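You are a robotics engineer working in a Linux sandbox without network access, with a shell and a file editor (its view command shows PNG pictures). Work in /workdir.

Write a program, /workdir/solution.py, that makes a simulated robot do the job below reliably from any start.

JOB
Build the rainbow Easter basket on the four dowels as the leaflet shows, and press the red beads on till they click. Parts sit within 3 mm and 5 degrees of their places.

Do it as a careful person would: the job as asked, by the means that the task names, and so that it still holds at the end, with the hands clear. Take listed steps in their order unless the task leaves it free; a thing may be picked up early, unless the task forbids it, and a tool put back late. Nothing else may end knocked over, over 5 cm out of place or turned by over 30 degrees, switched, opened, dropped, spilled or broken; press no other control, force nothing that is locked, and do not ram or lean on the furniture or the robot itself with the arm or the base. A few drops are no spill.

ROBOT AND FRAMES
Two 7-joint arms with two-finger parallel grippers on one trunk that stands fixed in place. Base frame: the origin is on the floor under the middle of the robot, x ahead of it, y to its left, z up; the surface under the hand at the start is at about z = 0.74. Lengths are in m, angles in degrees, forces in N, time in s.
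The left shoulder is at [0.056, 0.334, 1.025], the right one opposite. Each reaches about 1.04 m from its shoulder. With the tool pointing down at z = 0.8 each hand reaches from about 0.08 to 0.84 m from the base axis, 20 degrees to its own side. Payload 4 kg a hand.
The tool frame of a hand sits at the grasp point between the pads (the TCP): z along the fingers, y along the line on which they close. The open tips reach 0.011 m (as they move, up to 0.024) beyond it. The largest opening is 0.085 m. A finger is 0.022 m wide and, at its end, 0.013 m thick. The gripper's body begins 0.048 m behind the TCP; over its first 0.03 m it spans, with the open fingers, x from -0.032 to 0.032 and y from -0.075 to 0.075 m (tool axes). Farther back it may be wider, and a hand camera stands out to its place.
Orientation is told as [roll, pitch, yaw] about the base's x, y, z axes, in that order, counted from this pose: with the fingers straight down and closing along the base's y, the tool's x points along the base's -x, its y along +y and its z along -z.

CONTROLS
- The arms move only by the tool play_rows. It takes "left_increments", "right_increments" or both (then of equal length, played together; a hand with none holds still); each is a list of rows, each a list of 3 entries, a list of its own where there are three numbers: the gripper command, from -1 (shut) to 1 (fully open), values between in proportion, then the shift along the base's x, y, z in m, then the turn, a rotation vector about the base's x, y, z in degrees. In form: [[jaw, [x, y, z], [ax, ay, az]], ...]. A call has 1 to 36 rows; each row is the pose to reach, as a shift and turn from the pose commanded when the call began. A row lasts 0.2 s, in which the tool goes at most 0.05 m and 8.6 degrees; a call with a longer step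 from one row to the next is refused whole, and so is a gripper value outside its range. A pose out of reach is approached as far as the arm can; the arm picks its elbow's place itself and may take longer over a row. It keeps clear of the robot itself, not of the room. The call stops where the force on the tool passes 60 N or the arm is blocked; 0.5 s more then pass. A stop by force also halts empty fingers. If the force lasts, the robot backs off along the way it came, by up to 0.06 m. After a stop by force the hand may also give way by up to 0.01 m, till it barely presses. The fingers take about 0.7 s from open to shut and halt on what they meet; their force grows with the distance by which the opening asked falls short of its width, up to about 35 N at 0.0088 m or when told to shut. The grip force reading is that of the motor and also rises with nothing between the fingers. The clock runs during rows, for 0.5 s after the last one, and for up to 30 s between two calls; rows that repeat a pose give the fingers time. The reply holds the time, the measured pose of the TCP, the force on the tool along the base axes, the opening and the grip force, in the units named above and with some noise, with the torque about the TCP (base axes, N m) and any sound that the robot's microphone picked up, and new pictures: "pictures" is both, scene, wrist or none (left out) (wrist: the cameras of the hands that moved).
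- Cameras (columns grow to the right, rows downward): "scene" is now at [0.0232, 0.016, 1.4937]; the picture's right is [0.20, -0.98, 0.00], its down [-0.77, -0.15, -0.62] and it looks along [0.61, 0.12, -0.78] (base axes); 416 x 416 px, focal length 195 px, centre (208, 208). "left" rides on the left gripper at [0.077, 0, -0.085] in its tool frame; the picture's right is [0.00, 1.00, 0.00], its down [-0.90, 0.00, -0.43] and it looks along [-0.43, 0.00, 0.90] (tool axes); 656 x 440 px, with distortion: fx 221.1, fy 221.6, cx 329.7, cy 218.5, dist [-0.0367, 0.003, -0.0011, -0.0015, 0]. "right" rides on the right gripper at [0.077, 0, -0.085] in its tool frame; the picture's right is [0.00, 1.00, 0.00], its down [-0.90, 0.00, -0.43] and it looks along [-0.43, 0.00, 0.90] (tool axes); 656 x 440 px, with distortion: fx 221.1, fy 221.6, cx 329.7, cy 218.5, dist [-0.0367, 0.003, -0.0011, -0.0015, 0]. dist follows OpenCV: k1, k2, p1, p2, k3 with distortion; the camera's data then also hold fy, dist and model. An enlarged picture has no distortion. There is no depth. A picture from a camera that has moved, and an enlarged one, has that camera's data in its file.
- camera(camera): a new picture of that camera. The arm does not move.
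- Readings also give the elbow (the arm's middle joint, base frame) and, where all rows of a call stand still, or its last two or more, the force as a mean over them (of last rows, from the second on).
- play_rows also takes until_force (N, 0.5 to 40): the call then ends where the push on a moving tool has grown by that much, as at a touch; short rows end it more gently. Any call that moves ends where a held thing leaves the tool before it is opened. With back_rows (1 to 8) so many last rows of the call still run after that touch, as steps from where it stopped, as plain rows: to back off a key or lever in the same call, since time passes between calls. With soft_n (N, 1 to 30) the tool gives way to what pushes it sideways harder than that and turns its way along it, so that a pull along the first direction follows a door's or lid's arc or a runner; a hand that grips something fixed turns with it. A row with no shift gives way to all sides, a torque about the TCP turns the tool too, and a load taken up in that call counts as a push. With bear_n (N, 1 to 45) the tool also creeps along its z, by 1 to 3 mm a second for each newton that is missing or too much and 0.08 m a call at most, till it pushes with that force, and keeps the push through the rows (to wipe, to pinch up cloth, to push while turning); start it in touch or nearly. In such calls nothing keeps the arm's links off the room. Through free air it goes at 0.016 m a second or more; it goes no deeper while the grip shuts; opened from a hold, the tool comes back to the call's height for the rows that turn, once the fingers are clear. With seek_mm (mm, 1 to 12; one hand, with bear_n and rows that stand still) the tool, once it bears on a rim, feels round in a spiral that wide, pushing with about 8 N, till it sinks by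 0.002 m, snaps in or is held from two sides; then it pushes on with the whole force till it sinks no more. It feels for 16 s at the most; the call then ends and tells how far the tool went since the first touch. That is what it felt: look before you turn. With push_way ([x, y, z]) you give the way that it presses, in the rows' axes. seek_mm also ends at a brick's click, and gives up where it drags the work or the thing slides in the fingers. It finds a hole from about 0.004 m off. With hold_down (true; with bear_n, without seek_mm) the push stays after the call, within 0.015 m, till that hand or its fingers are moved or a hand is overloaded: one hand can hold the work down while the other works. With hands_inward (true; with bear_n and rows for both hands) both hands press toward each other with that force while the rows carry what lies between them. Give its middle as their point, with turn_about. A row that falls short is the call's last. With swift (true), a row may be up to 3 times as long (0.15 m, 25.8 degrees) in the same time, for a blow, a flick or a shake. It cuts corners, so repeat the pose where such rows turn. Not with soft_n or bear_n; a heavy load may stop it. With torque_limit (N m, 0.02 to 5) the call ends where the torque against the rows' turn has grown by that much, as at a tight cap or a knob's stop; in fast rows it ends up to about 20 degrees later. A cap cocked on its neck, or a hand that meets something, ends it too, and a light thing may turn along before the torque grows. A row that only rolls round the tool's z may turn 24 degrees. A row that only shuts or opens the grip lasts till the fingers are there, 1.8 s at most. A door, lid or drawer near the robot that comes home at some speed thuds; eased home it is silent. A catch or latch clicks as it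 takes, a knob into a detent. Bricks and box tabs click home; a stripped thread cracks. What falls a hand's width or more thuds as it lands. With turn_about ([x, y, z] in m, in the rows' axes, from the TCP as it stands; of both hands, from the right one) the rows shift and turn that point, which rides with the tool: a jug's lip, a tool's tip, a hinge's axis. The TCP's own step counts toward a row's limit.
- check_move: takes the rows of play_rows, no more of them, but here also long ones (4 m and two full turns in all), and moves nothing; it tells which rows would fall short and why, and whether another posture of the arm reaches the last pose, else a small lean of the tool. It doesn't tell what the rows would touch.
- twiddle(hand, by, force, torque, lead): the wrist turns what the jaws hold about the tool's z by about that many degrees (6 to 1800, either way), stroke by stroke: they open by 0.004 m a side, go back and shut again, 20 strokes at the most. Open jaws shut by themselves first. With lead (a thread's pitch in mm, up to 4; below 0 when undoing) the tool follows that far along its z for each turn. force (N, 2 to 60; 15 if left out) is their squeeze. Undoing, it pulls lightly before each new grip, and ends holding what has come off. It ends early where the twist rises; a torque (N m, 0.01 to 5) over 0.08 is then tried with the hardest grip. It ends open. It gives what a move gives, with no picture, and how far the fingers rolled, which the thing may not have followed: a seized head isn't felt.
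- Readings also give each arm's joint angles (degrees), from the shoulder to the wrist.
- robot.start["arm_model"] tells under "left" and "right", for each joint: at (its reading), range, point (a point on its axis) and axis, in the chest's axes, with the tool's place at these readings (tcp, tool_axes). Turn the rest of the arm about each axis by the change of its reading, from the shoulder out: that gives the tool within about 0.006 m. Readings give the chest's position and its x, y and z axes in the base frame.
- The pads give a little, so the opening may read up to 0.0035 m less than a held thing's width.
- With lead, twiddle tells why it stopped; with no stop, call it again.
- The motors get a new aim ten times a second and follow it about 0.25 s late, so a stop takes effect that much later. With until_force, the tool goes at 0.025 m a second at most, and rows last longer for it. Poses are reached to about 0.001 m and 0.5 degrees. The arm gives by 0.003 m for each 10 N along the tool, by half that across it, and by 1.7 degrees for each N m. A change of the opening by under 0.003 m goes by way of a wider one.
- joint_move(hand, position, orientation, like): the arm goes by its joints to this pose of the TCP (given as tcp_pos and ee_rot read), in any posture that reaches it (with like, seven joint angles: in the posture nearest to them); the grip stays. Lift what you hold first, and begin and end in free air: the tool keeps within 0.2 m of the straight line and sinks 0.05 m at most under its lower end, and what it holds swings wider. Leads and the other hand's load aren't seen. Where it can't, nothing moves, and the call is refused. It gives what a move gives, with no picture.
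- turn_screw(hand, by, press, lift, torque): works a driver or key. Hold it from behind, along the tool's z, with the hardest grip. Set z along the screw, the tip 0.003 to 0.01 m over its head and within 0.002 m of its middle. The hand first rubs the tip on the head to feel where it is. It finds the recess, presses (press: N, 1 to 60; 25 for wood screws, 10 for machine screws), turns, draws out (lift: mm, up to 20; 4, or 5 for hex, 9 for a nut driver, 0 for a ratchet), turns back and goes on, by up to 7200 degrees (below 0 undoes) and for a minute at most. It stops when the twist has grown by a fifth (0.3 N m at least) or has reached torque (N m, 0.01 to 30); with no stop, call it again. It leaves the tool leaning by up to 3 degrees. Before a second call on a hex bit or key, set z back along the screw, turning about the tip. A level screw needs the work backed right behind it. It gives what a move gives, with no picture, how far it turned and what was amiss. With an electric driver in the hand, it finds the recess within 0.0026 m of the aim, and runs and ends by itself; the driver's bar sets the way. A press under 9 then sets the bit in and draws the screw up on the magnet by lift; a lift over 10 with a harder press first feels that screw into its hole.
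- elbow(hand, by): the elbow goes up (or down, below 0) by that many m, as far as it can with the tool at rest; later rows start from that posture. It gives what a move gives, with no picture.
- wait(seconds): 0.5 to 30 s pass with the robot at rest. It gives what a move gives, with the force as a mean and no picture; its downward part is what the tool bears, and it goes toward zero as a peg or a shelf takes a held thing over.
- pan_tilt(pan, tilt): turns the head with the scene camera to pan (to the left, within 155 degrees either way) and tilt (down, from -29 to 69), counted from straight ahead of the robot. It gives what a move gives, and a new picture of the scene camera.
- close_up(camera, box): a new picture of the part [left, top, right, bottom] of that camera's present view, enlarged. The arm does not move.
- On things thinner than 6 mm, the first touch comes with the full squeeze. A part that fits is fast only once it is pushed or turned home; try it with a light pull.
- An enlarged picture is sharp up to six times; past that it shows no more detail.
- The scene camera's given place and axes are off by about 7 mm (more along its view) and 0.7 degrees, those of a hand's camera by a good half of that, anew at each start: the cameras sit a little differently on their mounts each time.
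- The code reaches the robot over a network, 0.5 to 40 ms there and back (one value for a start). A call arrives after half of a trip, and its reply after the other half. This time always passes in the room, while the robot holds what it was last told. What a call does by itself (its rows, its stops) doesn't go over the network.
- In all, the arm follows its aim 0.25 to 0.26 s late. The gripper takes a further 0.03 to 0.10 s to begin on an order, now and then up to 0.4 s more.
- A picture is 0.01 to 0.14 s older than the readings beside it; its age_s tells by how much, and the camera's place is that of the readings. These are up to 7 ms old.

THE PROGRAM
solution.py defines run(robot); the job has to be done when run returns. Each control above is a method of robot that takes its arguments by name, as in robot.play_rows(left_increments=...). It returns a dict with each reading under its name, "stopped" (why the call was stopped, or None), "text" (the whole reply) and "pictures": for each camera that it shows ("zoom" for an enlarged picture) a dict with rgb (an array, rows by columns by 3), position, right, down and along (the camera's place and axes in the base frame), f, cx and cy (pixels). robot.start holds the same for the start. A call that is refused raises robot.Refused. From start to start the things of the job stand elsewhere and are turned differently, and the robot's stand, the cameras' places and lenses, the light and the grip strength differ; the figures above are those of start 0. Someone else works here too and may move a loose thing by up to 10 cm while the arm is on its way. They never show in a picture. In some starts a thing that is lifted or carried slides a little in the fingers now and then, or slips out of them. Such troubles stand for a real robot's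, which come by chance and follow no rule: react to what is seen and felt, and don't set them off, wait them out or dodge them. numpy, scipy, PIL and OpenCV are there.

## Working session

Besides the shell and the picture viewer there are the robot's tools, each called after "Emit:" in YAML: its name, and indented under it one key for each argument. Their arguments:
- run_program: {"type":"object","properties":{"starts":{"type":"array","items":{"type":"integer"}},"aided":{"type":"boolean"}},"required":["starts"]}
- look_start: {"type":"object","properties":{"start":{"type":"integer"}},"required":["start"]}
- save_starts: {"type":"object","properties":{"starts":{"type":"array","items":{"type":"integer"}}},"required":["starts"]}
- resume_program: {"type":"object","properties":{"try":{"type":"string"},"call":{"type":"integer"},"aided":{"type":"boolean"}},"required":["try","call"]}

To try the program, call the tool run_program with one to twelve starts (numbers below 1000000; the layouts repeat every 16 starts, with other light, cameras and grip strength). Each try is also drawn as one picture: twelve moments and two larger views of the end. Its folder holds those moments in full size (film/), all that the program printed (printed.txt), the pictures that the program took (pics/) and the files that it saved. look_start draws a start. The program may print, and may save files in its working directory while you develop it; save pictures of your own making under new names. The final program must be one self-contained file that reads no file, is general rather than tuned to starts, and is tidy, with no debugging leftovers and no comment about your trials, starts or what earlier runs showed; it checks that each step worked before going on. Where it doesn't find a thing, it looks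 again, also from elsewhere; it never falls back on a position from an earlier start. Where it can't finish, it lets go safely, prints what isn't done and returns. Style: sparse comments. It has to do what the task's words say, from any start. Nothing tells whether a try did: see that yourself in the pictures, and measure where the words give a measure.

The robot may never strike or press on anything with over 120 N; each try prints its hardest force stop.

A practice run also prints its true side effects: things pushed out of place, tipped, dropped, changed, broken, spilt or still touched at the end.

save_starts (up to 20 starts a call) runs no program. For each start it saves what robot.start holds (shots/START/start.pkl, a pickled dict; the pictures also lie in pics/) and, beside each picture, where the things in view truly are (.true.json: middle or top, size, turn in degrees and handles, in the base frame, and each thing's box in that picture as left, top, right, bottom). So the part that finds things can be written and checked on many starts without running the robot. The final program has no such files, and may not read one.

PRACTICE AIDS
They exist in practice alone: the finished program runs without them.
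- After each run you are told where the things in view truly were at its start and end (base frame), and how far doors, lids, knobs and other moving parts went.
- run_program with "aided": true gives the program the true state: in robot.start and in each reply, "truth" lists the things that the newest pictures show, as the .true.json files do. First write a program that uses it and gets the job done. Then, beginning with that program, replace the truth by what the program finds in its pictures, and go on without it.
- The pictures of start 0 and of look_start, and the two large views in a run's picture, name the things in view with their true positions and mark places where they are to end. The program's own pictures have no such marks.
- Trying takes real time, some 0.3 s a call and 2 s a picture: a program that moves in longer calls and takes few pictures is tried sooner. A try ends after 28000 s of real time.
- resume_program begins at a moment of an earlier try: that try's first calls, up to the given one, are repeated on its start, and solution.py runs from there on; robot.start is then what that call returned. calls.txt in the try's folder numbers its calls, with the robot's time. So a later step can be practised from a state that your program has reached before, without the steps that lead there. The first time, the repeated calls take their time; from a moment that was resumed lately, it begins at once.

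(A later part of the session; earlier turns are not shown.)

View /workdir/o0.png

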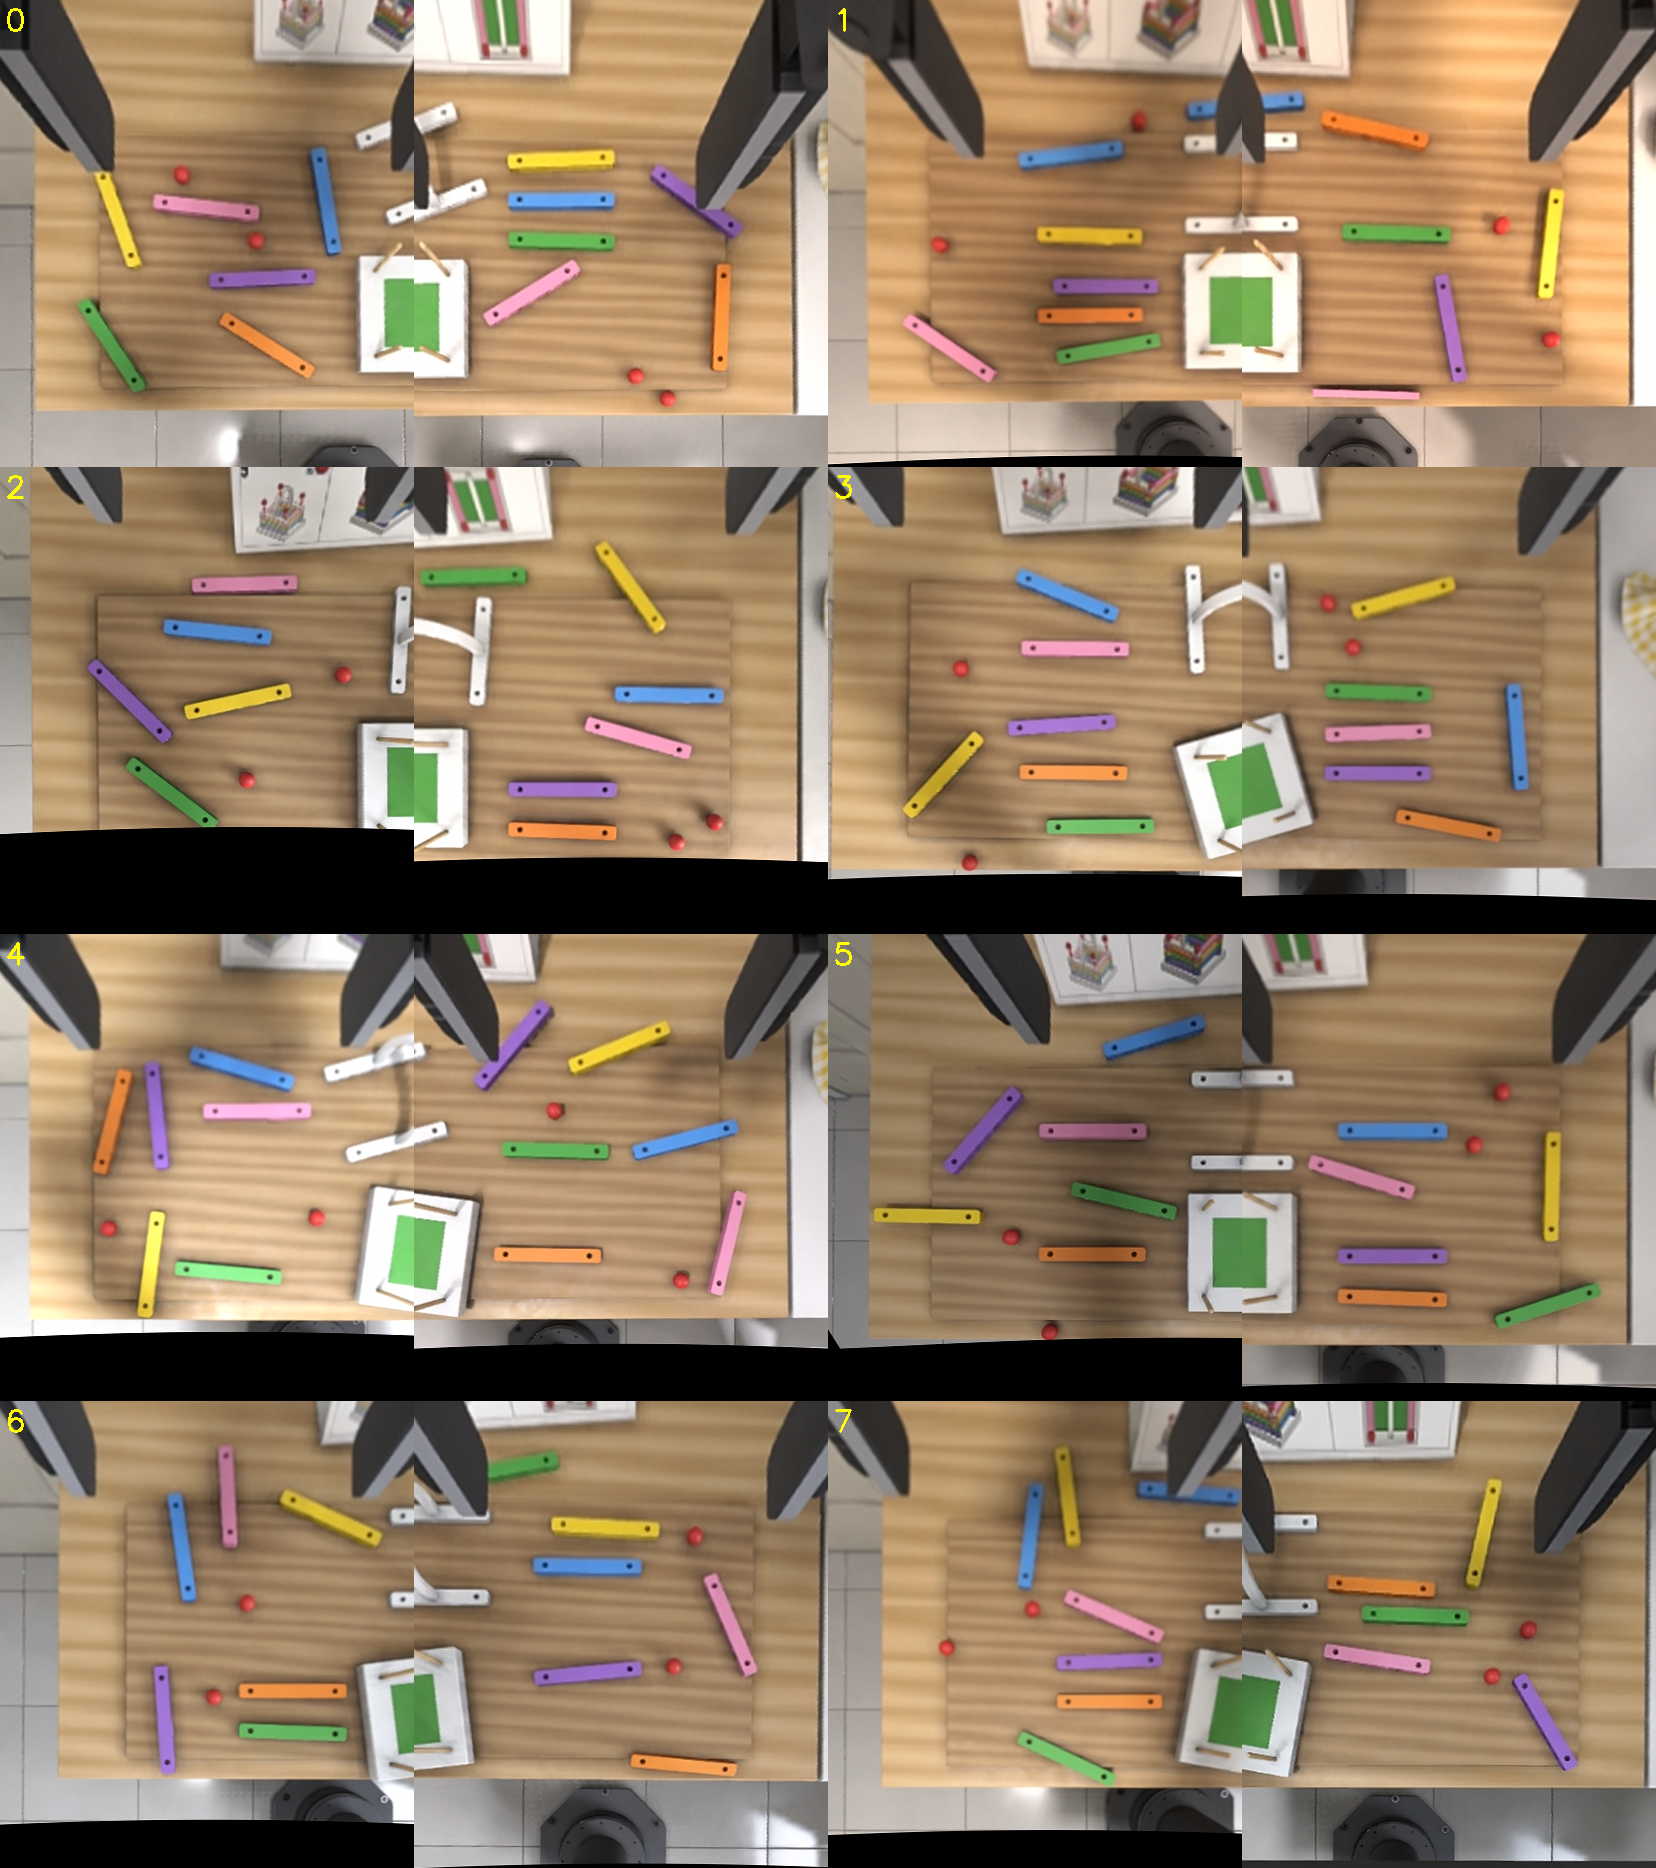

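View /workdir/o1.png

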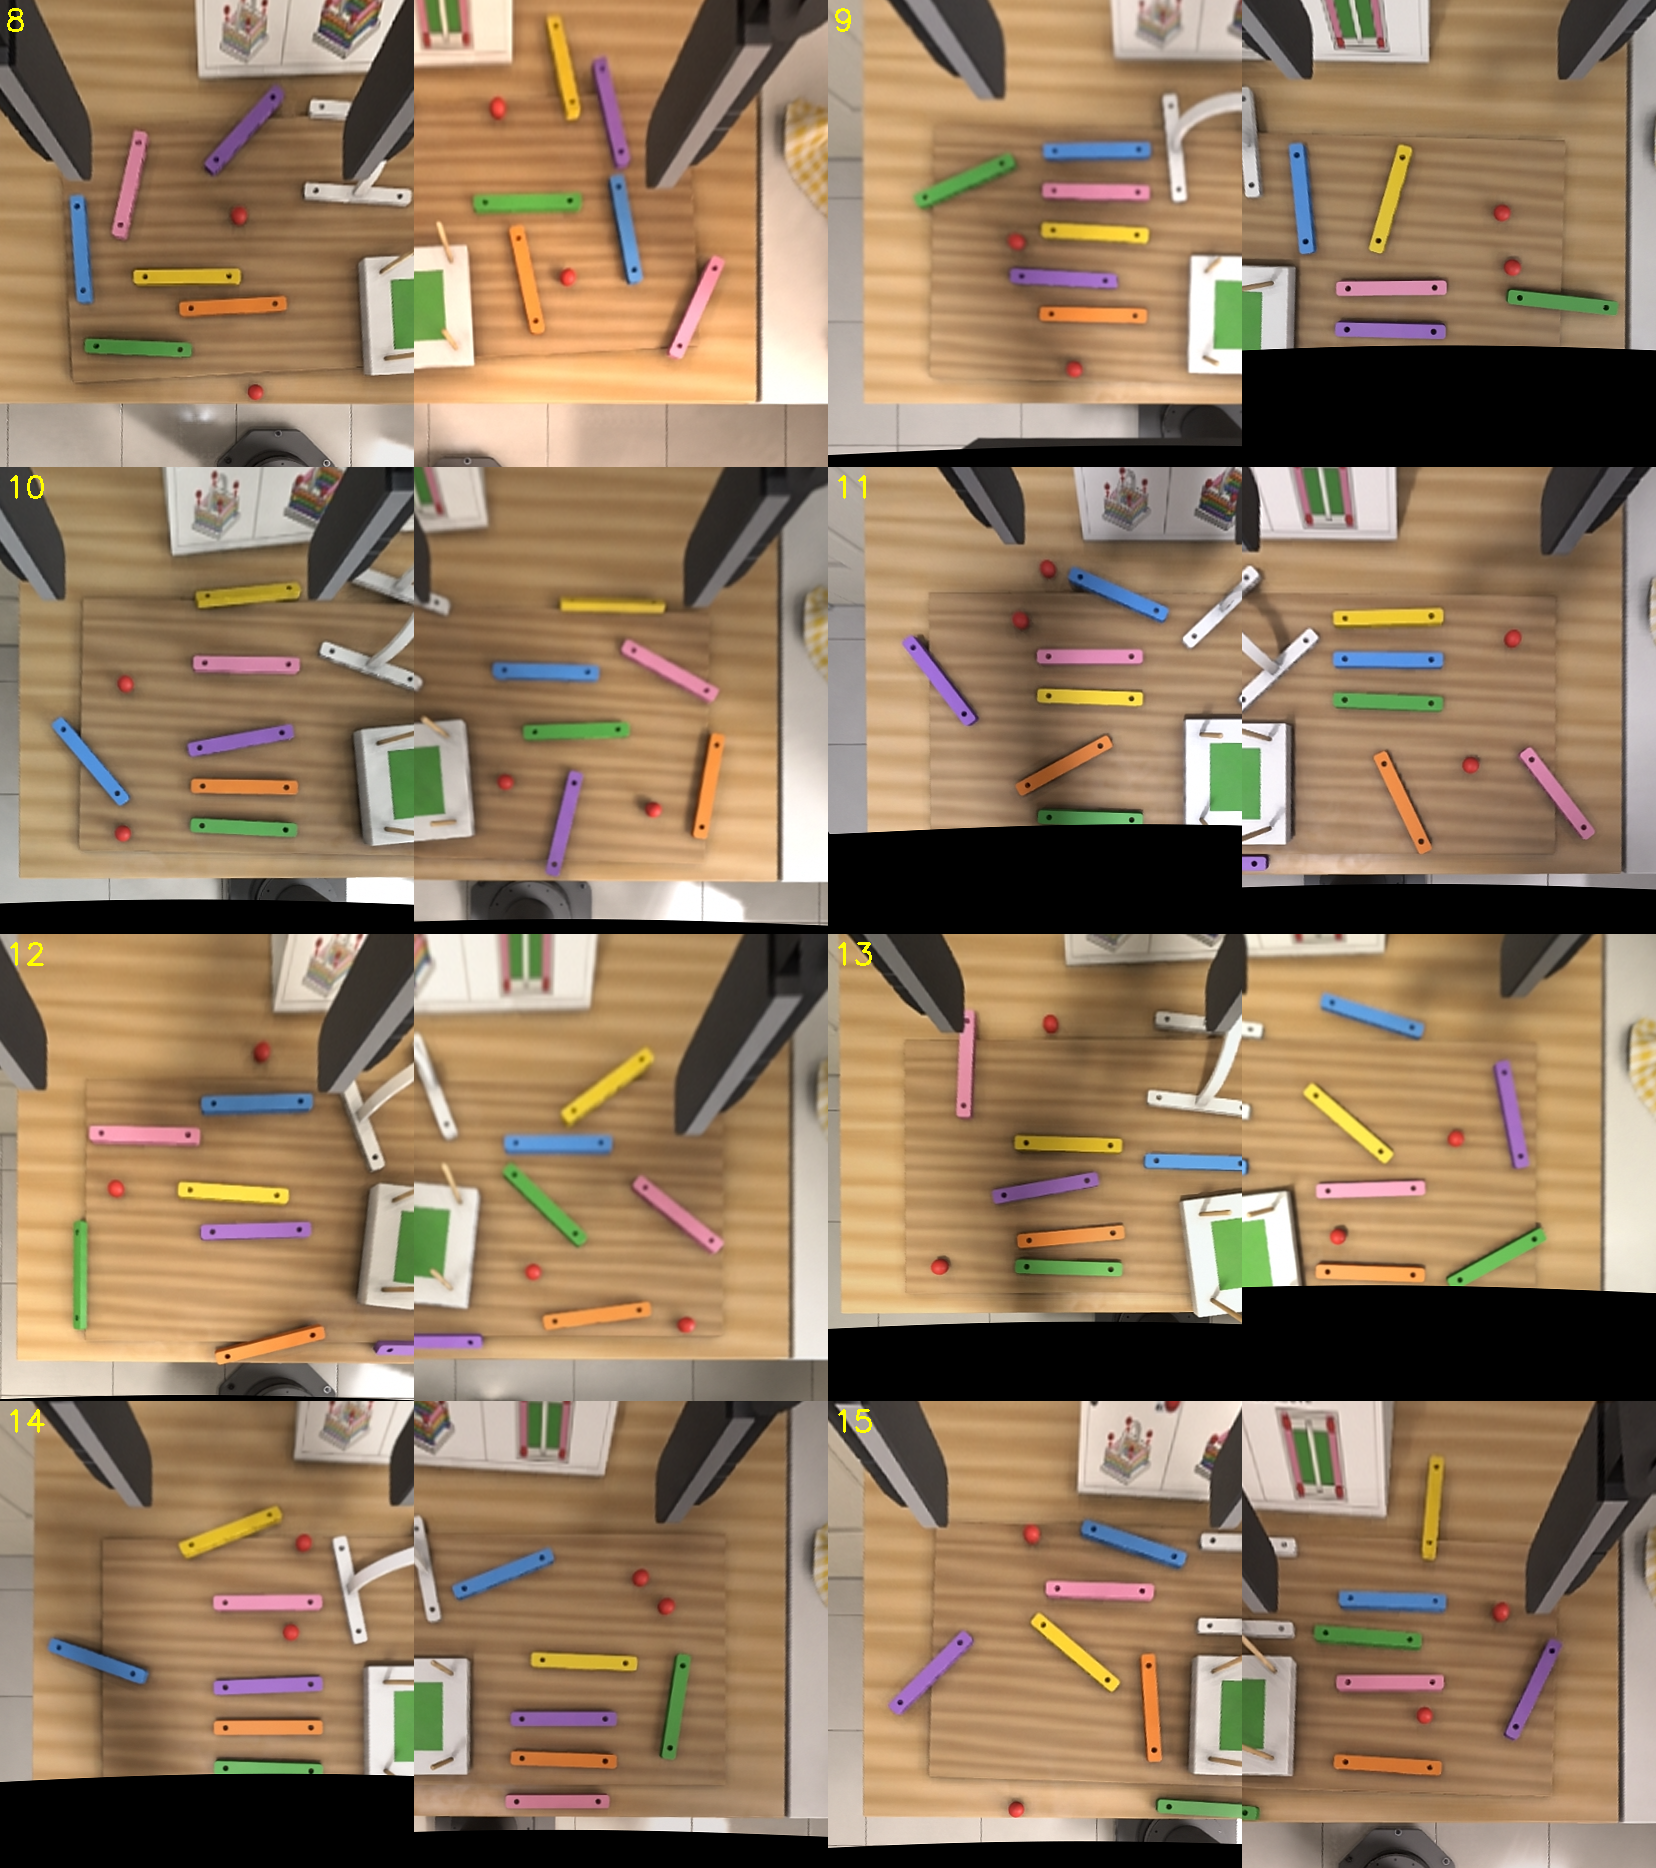

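```bash
cd /workdir && for s in 102 107 101 108 98; do echo "#### $s"; grep -B12 -A3 "slipped" runs/015_start$s/notes.txt | cut -c1-230; done
```

```text
#### 102
[281 402s] sink left -0.5 right at [0.4235 0.1501 0.8232] F[ 1.   0.8 -0.2] w0.0181
[282 404s] sink left 2.4 right at [0.4235 0.1502 0.8211] F[-0.2  0.   0.6] w0.0181
[284 406s] seat True
[286 407s]    fit yellow slat pics[287] q=0.99 d=[ 1.1 -0.8  0.3] r=[-0.1  0.4 -0.3]
[286 407s] ====== orange 8
[286 407s] grasp orange slat [ 0.3529 -0.1543  0.752 ] y84.0 rp[ 0. -0.] left direct=True lean[ 0. -0.] off0.000 bite3.0 room14 span0.0180 tw-37 1.5s
[293 424s]    fit orange slat pics[291, 294] q=0.91 d=[-0.2  0.3 -2.7] r=[-20.4  -2.2   0.5]
[293 424s] grasp orange slat [ 0.3525 -0.1544  0.7493] y84.9 rp[-20.5  -2. ] right direct=True lean[  1. -14.] off0.000 bite0.3 room9 span0.0189 tw46 3.3s
[297 439s]    fit orange slat pics[298] q=0.87 d=[-0.9 -0.   0. ] r=[0.  0.  0.1]
[299 442s] shift right at [ 0.346  -0.1551  0.7717] F[-0.9 -0.8  0.2] w0.0274 by [ 0.0022  0.0001 -0.0088]
[302 445s] pick True right at [ 0.3465 -0.1553  0.814 ] F[ 0.3 -0.3 -0.4] w0.0185 hold z 0.0233 planned 0.0231
[303 447s]    reply: heard: thud, thud | stopped in row 8 (right hand): the held thing left the tool
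[303 447s] TROUBLE in travel the orange slat slipped out of the fingers
[337 501s] survey 8 parts leaflet [0.8042 0.1153 0.74  ] 13.0s or[0.448 0.375] pi[ 0.536 -0.215] pi[0.706 0.459] wh[0.624 0.175] re[ 0.652 -0.167] re[0.562 0.435] re[0.44  0.477] re[ 0.48  -0.139]
[337 501s] ====== orange 8
[353 534s] Traceback (most recent call last):
#### 107
[78 145s]    fit purple slat pics[76, 79] q=0.86 d=[-0.4  2.  -7.6] r=[-0.7 -0.1  1.9]
[78 145s] grasp purple slat [0.2481 0.1028 0.7445] y89.9 rp[ 0. -0.] left direct=False lean[-12.   0.] off-0.051 bite1.2 room5 span0.0180 tw-42 6.7s
[81 155s]    fit purple slat pics[82] q=0.97 d=[ 0.4 -0.2 -0. ] r=[ 0. -0. -0.]
[84 159s] shift left at [0.2503 0.0559 0.7737] F[0.3 0.3 0.1] w0.0232 by [-0.     -0.0024 -0.0112]
[85 161s] shift left at [0.2468 0.0556 0.7736] F[ 0.6 -1.1  2.1] w0.0232 by [-0.0035  0.      0.    ]
[86 162s] shift left at [0.2426 0.0555 0.7736] F[0.2 0.4 0.4] w0.0232 by [-0.0035  0.      0.    ]
[87 163s] shift left at [0.2391 0.0566 0.7734] F[ 0.8 -0.1  2.3] w0.0232 by [-0.0035  0.      0.    ]
[88 165s] shift left at [0.2356 0.0561 0.7725] F[0.2 0.2 0.7] w0.0232 by [-0.0035  0.      0.    ]
[89 166s] shift left at [0.2314 0.0563 0.7694] F[-0.2 -0.4  0. ] w0.0232 by [-0.0035  0.      0.    ]
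[93 170s] pick False left at [0.231  0.0562 0.8123] F[-0.2 -0.5  0.3] w0.0182 hold z 0.0148 planned 0.0124
[93 170s] free_spot [0.4888 0.3952 0.7775] lean[ -0. -12.] 2.7s
[94 174s]    reply: heard: thud, thud | stopped in row 6 (left hand): the held thing left the tool
[94 174s] TROUBLE in travel the purple slat slipped out of the fingers
[131 237s] survey 16 parts leaflet [0.6761 0.0652 0.74  ] 23.4s pu[0.48  0.475] bl[0.594 0.237] bl[ 0.51  -0.123] gr[0.294 0.275] gr[ 0.458 -0.127] ye[0.458 0.275] ye[ 0.566 -0.125] or[0.366 0.311] or[ 0.326 -0.145] pi[0.51  0.275
[131 237s] ====== purple 0
[146 270s] Traceback (most recent call last):
#### 101
[272 372s] sink left 0.1 right at [0.4567 0.1274 0.8154] F[ 0.3  0.  -0.3] w0.018
[273 374s] sink left 2.2 right at [0.4563 0.1264 0.8125] F[-0.4  0.2  0.3] w0.018
[275 376s] seat True
[277 377s]    fit green slat pics[278] q=0.78 d=[ 0.2 -1.1  0. ] r=[ 0.2 -0.6  0.2]
[277 377s] ====== yellow 6
[277 377s] grasp yellow slat [ 0.4879 -0.2809  0.752 ] y176.0 rp[ 0. -0.] right direct=True lean[ 0. -0.] off0.000 bite3.0 room14 span0.0180 tw-11 0.0s
[285 385s]    fit yellow slat pics[282, 286] q=0.96 d=[-0.5 -0.   0.5] r=[-1.1  0.3  2.7]
[285 385s] grasp yellow slat [ 0.4884 -0.2809  0.7525] y178.7 rp[ 0. -0.] right direct=True lean[ 0. -0.] off0.000 bite3.5 room14 span0.0180 tw-8 0.0s
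[288 389s]    fit yellow slat pics[289] q=0.98 d=[ 0.   0.2 -0. ] r=[-0.  0. -0.]
[290 392s] shift right at [ 0.4905 -0.2808  0.7735] F[0.1 0.9 0.4] w0.0314 by [ 0.     -0.     -0.0131]
[293 396s] pick True right at [ 0.4905 -0.2812  0.8165] F[-0.4 -0.5 -0.1] w0.0178 hold z 0.0210 planned 0.0209
[294 398s]    reply: heard: thud | stopped in row 11 (right hand): the held thing left the tool
[294 398s] TROUBLE in travel the yellow slat slipped out of the fingers
[313 421s] survey 11 parts leaflet [0.7522 0.1612 0.74  ] 6.7s ye[0.448 0.545] ye[ 0.488 -0.243] or[ 0.344 -0.075] or[0.398 0.325] pi[ 0.502 -0.033] pi[0.56  0.325] wh[0.574 0.125] re[0.42  0.433] re[ 0.542 -0.181] re[ 0.61  -0.21
[313 421s] ====== yellow 6
[313 421s] grasp yellow slat [0.4482 0.5452 0.752 ] y88.0 rp[ 0. -0.] left direct=True lean[ 0. -0.] off0.000 bite3.0 room14 span0.0180 tw60 0.1s
#### 108
[316 469s] free_spot [0.5163 0.349  0.7789] lean[-0. -0.] 2.6s
[318 476s] shift left at [0.5167 0.3491 0.7815] F[-0.5 -0.1 -0.1] w0.0087 by [-0.    -0.    -0.028]
[322 481s] topple left at [0.5459 0.3325 0.7837] F[ 0.5 -0.3  0. ] w0.0406
[324 483s] lay_down left at [0.5454 0.3324 0.8225] F[ 0.3  0.3 -0.7] w0.0511
[324 483s] ====== green 5
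[324 483s] grasp green slat [0.5324 0.3401 0.7525] y60.2 rp[ 0. -0.] left direct=True lean[ 0. -0.] off0.000 bite3.5 room14 span0.0180 tw59 0.1s
[330 488s]    fit green slat pics[328, 331] q=0.96 d=[-0.6  1.3 -0.7] r=[3.1 0.1 0.1]
[330 488s] grasp green slat [0.5309 0.3402 0.7525] y60.3 rp[ 0. -0.] left direct=True lean[ 0. -0.] off0.000 bite3.5 room14 span0.0180 tw60 0.1s
[333 492s]    fit green slat pics[334] q=0.98 d=[ 0.  -0.1 -0. ] r=[ 0. -0.  0.]
[336 496s] shift left at [0.5305 0.3431 0.7732] F[ 0.1 -0.4 -0.5] w0.0316 by [ 0.      0.     -0.0136]
[339 499s] pick True left at [0.5295 0.3426 0.8152] F[-0.2 -0.3  0.6] w0.0181 hold z 0.0207 planned 0.0209
[340 502s]    reply: heard: thud | stopped in row 11 (left hand): the held thing left the tool
[340 502s] TROUBLE in travel the green slat slipped out of the fingers
[355 520s] survey 12 parts leaflet [0.8493 0.0381 0.74  ] 9.6s gr[0.531 0.334] ye[ 0.737 -0.19 ] ye[0.601 0.304] or[0.407 0.256] or[ 0.437 -0.178] pi[0.675 0.418] pi[ 0.569 -0.282] wh[0.719 0.092] re[0.605 0.454] re[ 0.493 -0.092]
[355 520s] ====== green 5
[355 520s] grasp green slat [0.5313 0.3341 0.752 ] y56.0 rp[ 0. -0.] left direct=True lean[ 0. -0.] off0.000 bite3.0 room14 span0.0180 tw56 0.2s
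#### 98
[186 289s] pick True left at [ 0.5816 -0.0558  0.8056] F[ 0.8 -0.5 -1.2] w0.0179 hold z 0.0201 planned 0.0209
[186 289s] free_spot [ 0.4842 -0.1254  0.7726] lean[ 0. -0.] 2.7s
[188 299s] shift left at [ 0.4834 -0.1261  0.7728] F[0.1 0.1 0.5] w0.0179 by [-0.    -0.    -0.026]
[191 302s] lay_down left at [ 0.4828 -0.1245  0.8128] F[-0.8 -0.5 -0.1] w0.0287
[191 302s] ====== green 4
[191 302s] grasp green slat [0.2862 0.3946 0.752 ] y52.0 rp[ 0. -0.] left direct=True lean[-5.  4.] off-0.000 bite1.9 room14 span0.0180 tw33 2.6s
[198 313s]    fit green slat pics[195, 199] q=0.97 d=[ 0.2 -0.   0. ] r=[-0.6  0.1  0.4]
[198 313s] grasp green slat [0.2863 0.3948 0.7525] y52.4 rp[ 0. -0.] left direct=True lean[-5.  4.] off0.000 bite2.4 room14 span0.0180 tw33 2.1s
[201 319s]    fit green slat pics[202] q=0.96 d=[ 0.2 -0.  -0. ] r=[ 0. -0.  0.]
[203 323s] shift left at [0.2892 0.3965 0.7756] F[-1.  -0.7  0.2] w0.0314 by [-0.0008 -0.001  -0.0125]
[206 326s] pick True left at [0.2904 0.3957 0.817 ] F[ 0.1 -0.1 -0.4] w0.0181 hold z 0.0233 planned 0.0221
[207 329s]    reply: heard: thud | stopped in row 12 (left hand): the held thing left the tool
[207 329s] TROUBLE in travel the green slat slipped out of the fingers
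[219 348s] joint_move [-48.7, 16.7, -3.4, 90.4, 1.0, 72.9, 90.2]
[225 356s] survey 13 parts leaflet [0.6218 0.1054 0.74  ] 8.0s gr[ 0.436 -0.099] gr[0.306 0.365] ye[ 0.566 -0.213] ye[0.408 0.305] or[ 0.244 -0.125] or[0.198 0.307] pi[ 0.366 -0.225] pi[0.564 0.297] wh[0.484 0.037] re[0.442 0.169]
[225 356s] ====== green 4
--
[367 563s] grasp orange slat [0.1954 0.3056 0.7445] y91.8 rp[ 0. -0.] right direct=False lean[12.  0.] off0.051 bite1.2 room9 span0.0180 tw17 4.2s
[370 571s]    fit orange slat pics[371] q=0.98 d=[-0.   0.2  0. ] r=[ 0. -0. -0.]
[375 576s] shift right at [0.1984 0.2471 0.7735] F[-0.1  1.1 -0.8] w0.0269 by [-0.0001  0.0024 -0.0113]
[376 577s] shift right at [0.1953 0.2468 0.7734] F[ 2.7 -0.6  2.2] w0.0269 by [-0.0035 -0.0001  0.    ]
[377 579s] shift right at [0.1909 0.2468 0.7736] F[0.3 0.6 0.6] w0.0268 by [-0.0035 -0.0001  0.    ]
[378 580s] shift right at [0.1873 0.2473 0.7732] F[-0.7  0.1  3. ] w0.0268 by [-0.0035 -0.0001  0.    ]
[379 581s] shift right at [0.1844 0.2465 0.7721] F[-0.1 -0.8 -0.5] w0.0268 by [-0.0035 -0.0001  0.    ]
[380 583s]    reply: right hand out of reach, approached as far as the arm can: row 4 (row 4: the arm would meet the robot's body; short by 0.001 m and 0.0 degrees)
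[380 583s] shift right at [0.1815 0.2462 0.7691] F[0.4 0.  0.7] w0.0268 by [-0.0035 -0.0001  0.    ]
[384 586s] pick False right at [0.1818 0.2476 0.8124] F[-0.2 -0.7 -0.2] w0.0178 hold z 0.0372 planned 0.0340
[384 586s] free_spot [0.4541 0.2291 0.7783] lean[12.  3.] 2.9s
[385 590s]    reply: stopped in row 1 (right hand): the held thing left the tool
[385 590s] TROUBLE in travel the orange slat slipped out of the fingers
[395 610s] joint_move [-49.5, 16.7, -4.7, 90.8, 1.2, 72.6, 89.8]
[401 617s] survey 8 parts leaflet [0.6226 0.0934 0.74  ] 6.2s or[0.187 0.301] pi[ 0.367 -0.225] pi[0.563 0.297] wh[0.485 0.037] re[0.441 0.169] re[ 0.257 -0.323] re[0.305 0.297] re[ 0.231 -0.273]
[401 617s] ====== orange 9
```

```bash
cd /workdir && sed -n '/\[18[0-9] /,/\[258 /p' runs/015_start109/notes.txt | cut -c1-230 | head -70; cat runs/015_start102/printed.txt; head -5 runs/015_start102/calls.txt
```

```text
[181 275s] shift right at [0.4844 0.1541 0.7733] F[ 0.4  0.2 -0.8] w0.0321 by [ 0.      0.     -0.0132]
[184 278s] pick True right at [0.4822 0.1555 0.8147] F[-0.7 -0.3 -1.1] w0.0179 hold z 0.0208 planned 0.0209
[184 278s] free_spot [0.4595 0.174  0.7733] lean[ 0. -0.] 2.4s
[186 285s] shift right at [0.4585 0.1743 0.7735] F[0.  0.5 1.1] w0.0179 by [-0.     -0.     -0.0272]
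[189 288s] lay_down right at [0.4608 0.1732 0.8124] F[ 0.7 -0.1 -0.7] w0.0291
[189 288s] ====== blue 3
[189 288s] grasp blue slat [0.4716 0.124  0.7525] y104.8 rp[ 0. -0.] left direct=False lean[ 0. -0.] off0.052 bite3.5 room14 span0.0180 tw-54 10.3s
[197 314s]    fit blue slat pics[194, 198] q=0.95 d=[ 1.7 -0.4 -0.2] r=[-1.1  0.   0.2]
[197 314s] grasp blue slat [0.4716 0.1257 0.7525] y105.0 rp[ 0. -0.] left direct=False lean[ 0. -0.] off0.052 bite3.5 room14 span0.0180 tw-54 9.8s
[200 327s]    fit blue slat pics[201] q=0.99 d=[ 0.   0.1 -0. ] r=[ 0.  0. -0.]
[206 333s] shift left at [0.4579 0.1775 0.7734] F[ 0.8 -0.5  0.3] w0.0319 by [ 0.     -0.     -0.0136]
[209 336s] pick True left at [0.4585 0.176  0.8163] F[-0.1  0.1 -0.3] w0.0181 hold z 0.0209 planned 0.0209
[209 336s] free_spot [0.447  0.1848 0.7734] lean[ 0. -0.] 2.3s
[211 343s] shift left at [0.4442 0.1856 0.7731] F[ 0.2 -0.8  0.1] w0.0181 by [-0.     -0.     -0.0273]
[214 346s] lay_down left at [0.4451 0.1861 0.8148] F[ 0.1 -0.5 -0.5] w0.0296
[214 346s] ====== blue 3
[214 346s] grasp blue slat [0.47   0.1404 0.7525] y119.7 rp[ 0. -0.] left direct=False lean[ 0. -0.] off0.052 bite3.5 room14 span0.0180 tw-39 8.6s
[221 360s]    fit blue slat pics[218, 222] q=0.95 d=[-2.1 -0.2  0.3] r=[-0.5  0.2  0.1]
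[221 360s] grasp blue slat [0.4712 0.1387 0.7525] y119.8 rp[ 0. -0.] left direct=False lean[ 0. -0.] off0.052 bite3.5 room14 span0.0180 tw-39 8.4s
[224 372s]    fit blue slat pics[225] q=0.98 d=[ 0.1  0.2 -0. ] r=[ 0.  0. -0.]
[227 376s] shift left at [0.4439 0.1852 0.7737] F[ 0.5 -0.1 -0.3] w0.032 by [ 0.     -0.     -0.0145]
[230 379s] pick True left at [0.4435 0.1862 0.8153] F[-0.5  0.3  0.3] w0.018 hold z 0.0212 planned 0.0209
[230 379s] free_spot [0.447  0.1848 0.7737] lean[ 0. -0.] 2.3s
[232 385s] shift left at [0.4487 0.1854 0.7737] F[0.3 0.  0.4] w0.018 by [-0.     -0.     -0.0278]
[235 388s] lay_down left at [0.4475 0.1851 0.816 ] F[ 0.1  0.2 -0.8] w0.0296
[235 388s] ====== blue 3
[235 388s] grasp blue slat [0.4745 0.1394 0.7525] y120.2 rp[ 0. -0.] left direct=False lean[ 0. -0.] off0.052 bite3.5 room14 span0.0180 tw-39 8.6s
[243 404s]    fit blue slat pics[240, 244] q=0.96 d=[-2.1 -0.2 -0.2] r=[-0.1  0.   0.3]
[243 404s] grasp blue slat [0.4757 0.1377 0.7525] y120.5 rp[ 0. -0.] left direct=False lean[ 0. -0.] off0.052 bite3.5 room14 span0.0180 tw-38 8.6s
[246 415s]    fit blue slat pics[247] q=0.98 d=[-0.1 -0.2 -0. ] r=[ 0.  0. -0.]
[248 419s] shift left at [0.4499 0.1828 0.7739] F[-0.2  1.2  0.1] w0.0323 by [ 0.     -0.     -0.0135]
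[251 422s] pick True left at [0.4491 0.1819 0.8166] F[ 0.  -0.5  0.4] w0.018 hold z 0.0214 planned 0.0209
[251 422s] free_spot [0.447  0.1848 0.7739] lean[ 0. -0.] 2.5s
[254 429s] shift left at [0.4479 0.1823 0.7739] F[-0.7 -0.1  0.1] w0.018 by [-0.     -0.     -0.0265]
[257 432s] lay_down left at [0.4477 0.1819 0.8141] F[0.1 0.3 0. ] w0.0297
[257 432s] ====== blue 3
[257 432s] grasp blue slat [0.4739 0.1372 0.7525] y119.8 rp[ 0. -0.] left direct=False lean[ 0. -0.] off0.052 bite3.5 room14 span0.0180 tw-39 9.2s
[264 448s]    fit blue slat pics[262, 265] q=0.96 d=[ 0.2  0.4 -0.2] r=[-0.2 -0.2 -0.3]
[264 448s] grasp blue slat [0.4734 0.1372 0.7525] y119.5 rp[ 0. -0.] left direct=False lean[ 0. -0.] off0.052 bite3.5 room14 span0.0180 tw-39 9.7s
[267 460s]    fit blue slat pics[268] q=0.99 d=[ 0.1 -0.1 -0. ] r=[0. 0. 0.]
[270 465s] shift left at [0.448  0.1858 0.7722] F[-0.3 -0.5  0.1] w0.0318 by [ 0.     -0.     -0.0129]
[273 468s] pick True left at [0.4487 0.1855 0.8136] F[1.  0.2 0.1] w0.0179 hold z 0.0197 planned 0.0209
[273 468s] free_spot [0.447  0.1848 0.7722] lean[ 0. -0.] 2.4s
[275 474s] shift left at [0.4473 0.1859 0.7724] F[0.6 0.3 0. ] w0.0179 by [-0.     -0.     -0.0274]
[278 477s] lay_down left at [0.4491 0.1858 0.8127] F[ 0.1 -1.2  0.8] w0.0297
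[278 477s] ====== blue 3
[278 477s] grasp blue slat [0.474  0.1408 0.7525] y119.8 rp[ 0. -0.] left direct=False lean[ 0. -0.] off0.052 bite3.5 room14 span0.0180 tw-40 9.3s
[285 492s]    fit blue slat pics[283, 286] q=0.93 d=[-2.8  0.5  0.1] r=[-0.1 -0.1 -0.4]
[285 492s] grasp blue slat [0.475  0.1381 0.7525] y119.4 rp[ 0. -0.] left direct=False lean[ 0. -0.] off0.052 bite3.5 room14 span0.0180 tw-40 9.2s
[288 505s]    fit blue slat pics[289] q=0.98 d=[-0.   0.2 -0. ] r=[ 0.  0. -0.]
[291 509s] shift left at [0.4527 0.1847 0.7747] F[ 0.3 -0.6 -0.5] w0.0326 by [ 0.     -0.     -0.0138]
[294 512s] pick True left at [0.4521 0.1835 0.8176] F[-0.4 -0.2 -0.1] w0.0183 hold z 0.0222 planned 0.0209
[294 512s] free_spot [0.447  0.1848 0.7747] lean[ 0. -0.] 2.4s
[296 518s] shift left at [0.4478 0.1849 0.7748] F[-0.1 -0.2  0.5] w0.0183 by [-0.     -0.     -0.0282]
[299 521s] lay_down left at [0.4481 0.1833 0.8164] F[-0.4  0.1  0.1] w0.0297
[299 521s] ====== blue 3
[299 521s] grasp blue slat [0.474  0.1399 0.7525] y119.9 rp[ 0. -0.] left direct=False lean[ 0. -0.] off0.052 bite3.5 room14 span0.0180 tw-39 9.3s
[307 536s]    fit blue slat pics[304, 308] q=0.97 d=[ 0.4 -0.  -0.3] r=[-0.2 -0.1  0.1]
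[307 536s] grasp blue slat [0.4738 0.1403 0.7525] y120.0 rp[ 0. -0.] left direct=False lean[ 0. -0.] off0.052 bite3.5 room14 span0.0180 tw-39 9.0s
[310 549s]    fit blue slat pics[311] q=0.99 d=[-0.2  0.1 -0. ] r=[0. 0. 0.]
[315 554s] shift left at [0.4504 0.1846 0.7744] F[ 0.2  0.  -0.3] w0.0316 by [ 0.    -0.    -0.013]
[318 557s] pick True left at [0.4483 0.1851 0.8156] F[-0.1  0.  -0.4] w0.0178 hold z 0.0219 planned 0.0209
[318 557s] free_spot [0.447  0.1848 0.7744] lean[ 0. -0.] 2.4s
[320 564s] shift left at [0.4471 0.1844 0.7743] F[-0.8  0.9  0.2] w0.0178 by [-0.     -0.     -0.0276]
[323 566s] lay_down left at [0.4478 0.1843 0.8159] F[ 0.1  0.1 -0.2] w0.0281
[323 566s] ====== blue 3
[323 566s] grasp blue slat [0.4732 0.1395 0.7525] y120.1 rp[ 0. -0.] left direct=False lean[ 0. -0.] off0.052 bite3.5 room14 span0.0180 tw-39 8.9s
[329 580s]    fit blue slat pics[327, 330] q=0.97 d=[ 1.6  0.4 -0.3] r=[ 0.1 -0.1 -0.2]
[329 580s] grasp blue slat [0.472  0.1407 0.7525] y119.9 rp[ 0. -0.] left direct=False lean[ 0. -0.] off0.052 bite3.5 room14 span0.0180 tw-39 9.1s
[332 592s]    fit blue slat pics[333] q=0.99 d=[ 0.  -0.2 -0. ] r=[0. 0. 0.]
Trying again: the orange slat slipped out of the fingers.
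         ~^^^^^^^^^^^^^
  File "solution.py", line 1097, in hunt
    points = carve(views, part.colour, spot[:2], self.scene.things(part))
  File "solution.py", line 435, in carve
    known = [place(thing.T, piece) for thing in things for shade, piece in thing.outlines if shade == colour]
                                                                           ^^^^^^^^^^^^^^
  File "solution.py", line 169, in outlines
    return [(self.colour, piece) for piece in self.pieces]
                                              ^^^^^^^^^^^
AttributeError: 'Leaflet' object has no attribute 'pieces'

time 534 calls 353 troubles 1
1 4.0 s play_rows
2 10.8 s joint_move
3 15.6 s play_rows
4 19.7 s play_rows
5 20.7 s wait
```

```bash
cd /workdir && sed -n '/====== pink/,$p' runs/015_start98/notes.txt | cut -c1-200 | head -64; grep -i -E "pink|orange" lay.txt | head -0; grep -c . lay.txt; head -30 lay.txt | cut -c1-200
```

```text
[459 715s] ====== pink 10
[459 715s] grasp pink slat [0.5626 0.2974 0.752 ] y92.0 rp[ 0. -0.] left direct=True lean[ 0. -0.] off0.000 bite3.0 room14 span0.0180 tw-84 2.3s
[465 725s]    fit pink slat pics[463, 466] q=0.87 d=[ 0.7 -1.5 -8.1] r=[ 9.6 -0.1 -0.6]
[465 725s] grasp pink slat [0.5641 0.2981 0.7445] y91.4 rp[ 0. -0.] left direct=False lean[ 0. -0.] off-0.052 bite3.5 room9 span0.0180 tw90 5.0s
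[469 738s]    fit pink slat pics[470] q=0.98 d=[ 0.2 -0.4 -0. ] r=[ 0. -0. -0.]
[471 741s] shift left at [0.5637 0.3496 0.7717] F[ 0.9 -0.6  0.2] w0.0266 by [-0.      0.     -0.0139]
[472 742s] shift left at [0.5671 0.3496 0.7717] F[-0.8 -0.5  2.6] w0.027 by [ 0.0035  0.0001 -0.    ]
[473 744s] shift left at [0.5705 0.3495 0.772 ] F[-1.1 -0.5  3.2] w0.027 by [ 0.0035  0.0001 -0.    ]
[474 745s] shift left at [0.5745 0.35   0.7725] F[-0.7 -1.   3.1] w0.027 by [ 0.0035  0.0001 -0.    ]
[475 746s] shift left at [0.5775 0.3503 0.7725] F[0.  0.  1.6] w0.027 by [ 0.0035  0.0001 -0.    ]
[476 748s] shift left at [0.5806 0.3503 0.7725] F[-1.  -0.9  1.9] w0.0276 by [ 0.0035  0.0001 -0.    ]
[477 748s] TROUBLE in pick the fingers met something beside the pink slat
[494 770s] survey 7 parts leaflet [0.6232 0.0905 0.74  ] 4.5s pi[ 0.367 -0.223] pi[0.569 0.299] wh[0.481 0.039] re[ 0.257 -0.323] re[0.441 0.169] re[ 0.231 -0.273] re[0.303 0.297]
[494 770s] ====== pink 10
[494 770s] grasp pink slat [ 0.3672 -0.2235  0.752 ] y76.0 rp[ 0. -0.] left direct=True lean[ 0. -0.] off0.000 bite3.0 room14 span0.0180 tw-43 1.8s
[501 789s]    fit pink slat pics[499, 502] q=0.94 d=[ 0.   1.1 -0.1] r=[-0.4 -0.1 -1.8]
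[501 789s] grasp pink slat [ 0.3662 -0.2232  0.7525] y74.2 rp[ 0. -0.] left direct=True lean[ 0. -0.] off0.000 bite3.5 room14 span0.0180 tw-45 1.5s
[504 794s]    fit pink slat pics[505] q=0.97 d=[-0.5 -0.1 -0. ] r=[0. 0. 0.]
[507 798s] shift left at [ 0.3658 -0.2238  0.7741] F[-0.1  0.1  0.6] w0.0317 by [-0.     -0.     -0.0134]
[510 802s] pick True left at [ 0.3649 -0.224   0.8154] F[-0.1 -0.4  0.2] w0.018 hold z 0.0216 planned 0.0209
[513 809s]    fit pink slat pics[514] q=0.99 d=[ 0.5  0.2 -0.3] r=[-0.2  0.1 -0. ]
[513 809s]    fit green base pics[514] q=0.91 d=[ 0.4 -0.7 -0. ] r=[ 0.   0.  -0.3]
[515 811s] line_up True left at [0.3023 0.1311 0.8696] F[-0.6 -0.3 -0.6] w0.018 base [0.3017 0.0758 0.7676] y0.0 rp[ 0. -0.] err[ 0.1 -0.1 30.7] tw39 lean[-0.3  0.2]
[516 814s] sink left 1.1 left at [0.3021 0.1314 0.858 ] F[0.1 0.2 0.6] w0.018
[517 814s]    fit pink slat pics[518] q=0.97 d=[ 0.  -0.1  0.1] r=[ 0.1  0.1 -0. ]
[518 816s] sink left -0.8 left at [0.3027 0.131  0.8421] F[ 0.4 -0.3 -0.6] w0.018
[519 818s] sink left 1.3 left at [0.3026 0.1308 0.8392] F[-0.2 -1.1  0.2] w0.018
[521 820s] seat True
[523 821s]    fit pink slat pics[524] q=1.00 d=[-0.6  0.3 -0. ] r=[-0.   0.   0.2]
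[523 821s] ====== pink 11
[523 821s] grasp pink slat [0.5692 0.2985 0.752 ] y88.0 rp[ 0. -0.] left direct=False lean[ 0. -0.] off0.052 bite3.0 room14 span0.0180 tw-94 6.2s
[529 834s]    fit pink slat pics[527, 530] q=0.88 d=[-0.  -1.4 -7.7] r=[-2.8  0.2  2.1]
[529 834s] grasp pink slat [0.5706 0.2985 0.7445] y90.1 rp[ 0. -0.] left direct=False lean[ 0. -0.] off0.052 bite3.5 room9 span0.0180 tw-92 6.7s
[532 845s]    fit pink slat pics[533] q=0.96 d=[-0.3  0.2 -0. ] r=[ 0.  0. -0.]
[535 849s] shift left at [0.5702 0.3509 0.7717] F[-1.1  0.2  0.7] w0.0274 by [-0.     -0.     -0.0138]
[536 850s] shift left at [0.5737 0.3502 0.7709] F[-0.6  0.6  2.2] w0.0274 by [ 0.0035  0.     -0.    ]
[537 851s] shift left at [0.5772 0.3503 0.7721] F[-1.1 -0.6  4.9] w0.0276 by [ 0.0035  0.     -0.    ]
[538 852s] shift left at [0.5805 0.3499 0.7725] F[-0.3  0.2  2.2] w0.0271 by [ 0.0035  0.     -0.    ]
[539 854s] shift left at [0.584  0.3502 0.7726] F[-1.9 -0.6  2.7] w0.0271 by [ 0.0035  0.     -0.    ]
[540 855s] shift left at [0.588  0.3502 0.7726] F[-1.2  0.1  2.6] w0.0271 by [ 0.0035  0.     -0.    ]
[541 856s] TROUBLE in pick the fingers met something beside the pink slat
[551 875s] joint_move [-48.2, 16.5, -3.3, 91.1, 0.7, 72.4, 89.4]
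[558 883s] survey 6 parts leaflet [0.6217 0.1078 0.74  ] 4.8s pi[0.574 0.298] wh[0.484 0.038] re[0.442 0.17 ] re[ 0.256 -0.324] re[0.304 0.298] re[ 0.23  -0.274]
[558 883s] ====== pink 11
[558 883s] grasp pink slat [0.5737 0.2978 0.752 ] y88.0 rp[ 0. -0.] left direct=False lean[-0. -5.] off0.000 bite-0.4 room14 span0.0187 tw-88 6.5s
[566 907s]    fit pink slat pics[564, 567] q=0.86 d=[ 0.3 -1.1 -8.1] r=[ 9.1 -0.   1.4]
[566 907s] grasp pink slat [0.5747 0.2981 0.7445] y89.4 rp[ 0. -0.] left direct=False lean[-20.   0.] off-0.049 bite-0.3 room9 span0.0180 tw75 6.7s
[570 922s]    fit pink slat pics[571] q=0.98 d=[ 0.5 -0.7  0. ] r=[-0.   0.  -0.1]
[573 926s] shift left at [0.5764 0.3586 0.7687] F[-0.3  0.2 -0.5] w0.0266 by [-0.     -0.0033 -0.0092]
[576 929s] pick False left at [0.5742 0.3587 0.8113] F[ 0.4 -0.3  0. ] w0.0184 hold z 0.0433 planned 0.0425
[576 929s] free_spot [0.4981 0.2257 0.7764] lean[14. 14.] 2.3s
[578 942s] shift left at [0.4982 0.2268 0.7762] F[-0.4 -0.4  0.6] w0.0184 by [-0.     -0.     -0.0279]
[581 946s] lay_down left at [0.5069 0.2165 0.8139] F[-0.8 -0.1  0.1] w0.0292
[581 946s] ====== pink 11
[581 946s] grasp pink slat [0.4553 0.2697 0.7525] y-45.0 rp[ 0. -0.] left direct=True lean[ 0. -0.] off0.000 bite3.5 room14 span0.0180 tw-36 0.1s
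[587 951s]    fit pink slat pics[585, 588] q=0.94 d=[ 1.4  1.1 -0.6] r=[ 1.2  0.1 -0.5]
[587 951s] grasp pink slat [0.457  0.2695 0.7525] y-45.4 rp[ 0. -0.] left direct=True lean[ 0. -0.] off0.000 bite3.5 room14 span0.0180 tw-36 0.1s
[590 954s]    fit pink slat pics[591] q=0.98 d=[ 0.2  0.1 -0. ] r=[-0. -0.  0.]
[592 958s] shift left at [0.4559 0.2694 0.7742] F[0.1 0.8 0.3] w0.0314 by [ 0.     -0.     -0.0127]
[595 961s] pick True left at [0.4557 0.2675 0.817 ] F[-0.4 -0.2 -0.2] w0.0178 hold z 0.0217 planned 0.0209
[598 966s]    fit pink slat pics[599] q=0.95 d=[ 0.9 -0.3 -0.1] r=[ 0.3 -0.3 -0. ]
[598 966s]    fit green base pics[599] q=0.86 d=[ 0.3 -0.2 -0. ] r=[-0. -0. -0.]
[601 969s] line_up True left at [0.3011 0.0213 0.8697] F[-0.1  0.7 -0.2] w0.0178 base [0.302  0.0756 0.7676] y0.0 rp[ 0. -0.] err[-0.3  0.3 30.8] tw51 lean[-0.3  0.7]
[602 972s] sink left -0.2 left at [0.3008 0.0212 0.8567] F[-0.3  0.1 -0.1] w0.0178
272
start 0 [0.4739, 0.3349, 1.0969] [0.4522, -0.0832, 1.0735] [0.0, -0.1, 0.0] [0.0, 0.0, 0.0] [11.4, 51.3] [0.0, -0.0, 1.0247]
    basket hoop [0.712, 0.114, 0.792] [0.14, 0.128, 0.089] -69.0 0 [0.748, 0.837] {}
    basket slat [0.466, 0.321, 0.752] [0.14, 0.018, 0.009] 58.0 0 [0.748, 0.757] {}
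    basket slat [0.467, 0.527, 0.752] [0.14, 0.018, 0.009] -147.0 0 [0.748, 0.757] {}
    basket slat [0.509, -0.284, 0.752] [0.14, 0.018, 0.009] -3.0 0 [0.748, 0.757] {}
    basket slat [0.542, -0.034, 0.752] [0.14, 0.018, 0.009] -59.0 0 [0.748, 0.757] {}
    basket slat [0.555, 0.326, 0.752] [0.14, 0.018, 0.009] -88.0 0 [0.748, 0.757] {}
    basket slat [0.611, -0.074, 0.752] [0.14, 0.018, 0.009] -92.0 0 [0.748, 0.757] {}
    basket slat [0.638, 0.519, 0.752] [0.14, 0.018, 0.009] 19.0 0 [0.748, 0.757] {}
    basket slat [0.65, 0.401, 0.752] [0.14, 0.018, 0.009] -97.0 0 [0.748, 0.757] {}
    basket slat [0.657, 0.242, 0.752] [0.14, 0.018, 0.009] -171.0 0 [0.748, 0.757] {}
    basket slat [0.664, -0.252, 0.752] [0.14, 0.018, 0.009] 53.0 0 [0.748, 0.757] {}
    basket slat [0.665, -0.073, 0.752] [0.14, 0.018, 0.009] -90.0 0 [0.748, 0.757] {}
    basket slat [0.719, -0.073, 0.752] [0.14, 0.018, 0.009] -88.0 0 [0.748, 0.757] {}
    dowel base [0.505, 0.126, 0.794] [0.15, 0.15, 0.091] -90.0 0 [0.748, 0.839] {}
    wooden bead [0.605, 0.335, 0.757] [0.021, 0.021, 0.018] -150.0 0 [0.748, 0.766] {}
    wooden bead [0.692, 0.433, 0.757] [0.021, 0.021, 0.018] 69.0 0 [0.748, 0.766] {}
start 1 [0.4807, 0.2533, 1.0427] [0.4446, -0.1175, 1.0503] [0.0, 0.0, 0.1] [0.0, 0.0, 0.0] [10.5, 56.6] [0.0, 0.0002, 1.0247]
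    basket hoop [0.625, 0.075, 0.792] [0.14, 0.128, 0.089] -90.0 0 [0.748, 0.837] {}
    basket slat [0.348, -0.085, 0.749] [0.14, 0.018, 0.009] 88.0 90 [0.74, 0.758] {}
    basket slat [0.404, 0.251, 0.752] [0.14, 0.018, 0.009] -81.0 0 [0.748, 0.757] {}
    basket slat [0.407, 0.465, 0.752] [0.14, 0.018, 0.009] -125.0 0 [0.748, 0.757] {}
    basket slat [0.433, -0.195, 0.752] [0.14, 0.018, 0.009] 10.0 0 [0.748, 0.757] {}
    basket slat [0.449, 0.275, 0.752] [0.14, 0.018, 0.009] -90.0 0 [0.748, 0.757] {}
    basket slat [0.488, 0.254, 0.752] [0.14, 0.018, 0.009] 89.0 0 [0.748, 0.757] {}
    basket slat [0.542, -0.325, 0.752] [0.14, 0.018, 0.009] -6.0 0 [0.748, 0.757] {}
    basket slat [0.557, -0.125, 0.752] [0.14, 0.018, 0.009] -92.0 0 [0.748, 0.757] {}
    basket slat [0.557, 0.275, 0.752] [0.14, 0.018, 0.009] -92.0 0 [0.748, 0.757] {}
    basket slat [0.666, 0.299, 0.752] [0.14, 0.018, 0.009] -84.0 0 [0.748, 0.757] {}
    basket slat [0.692, -0.097, 0.752] [0.14, 0.018, 0.009] 77.0 0 [0.748, 0.757] {}
```

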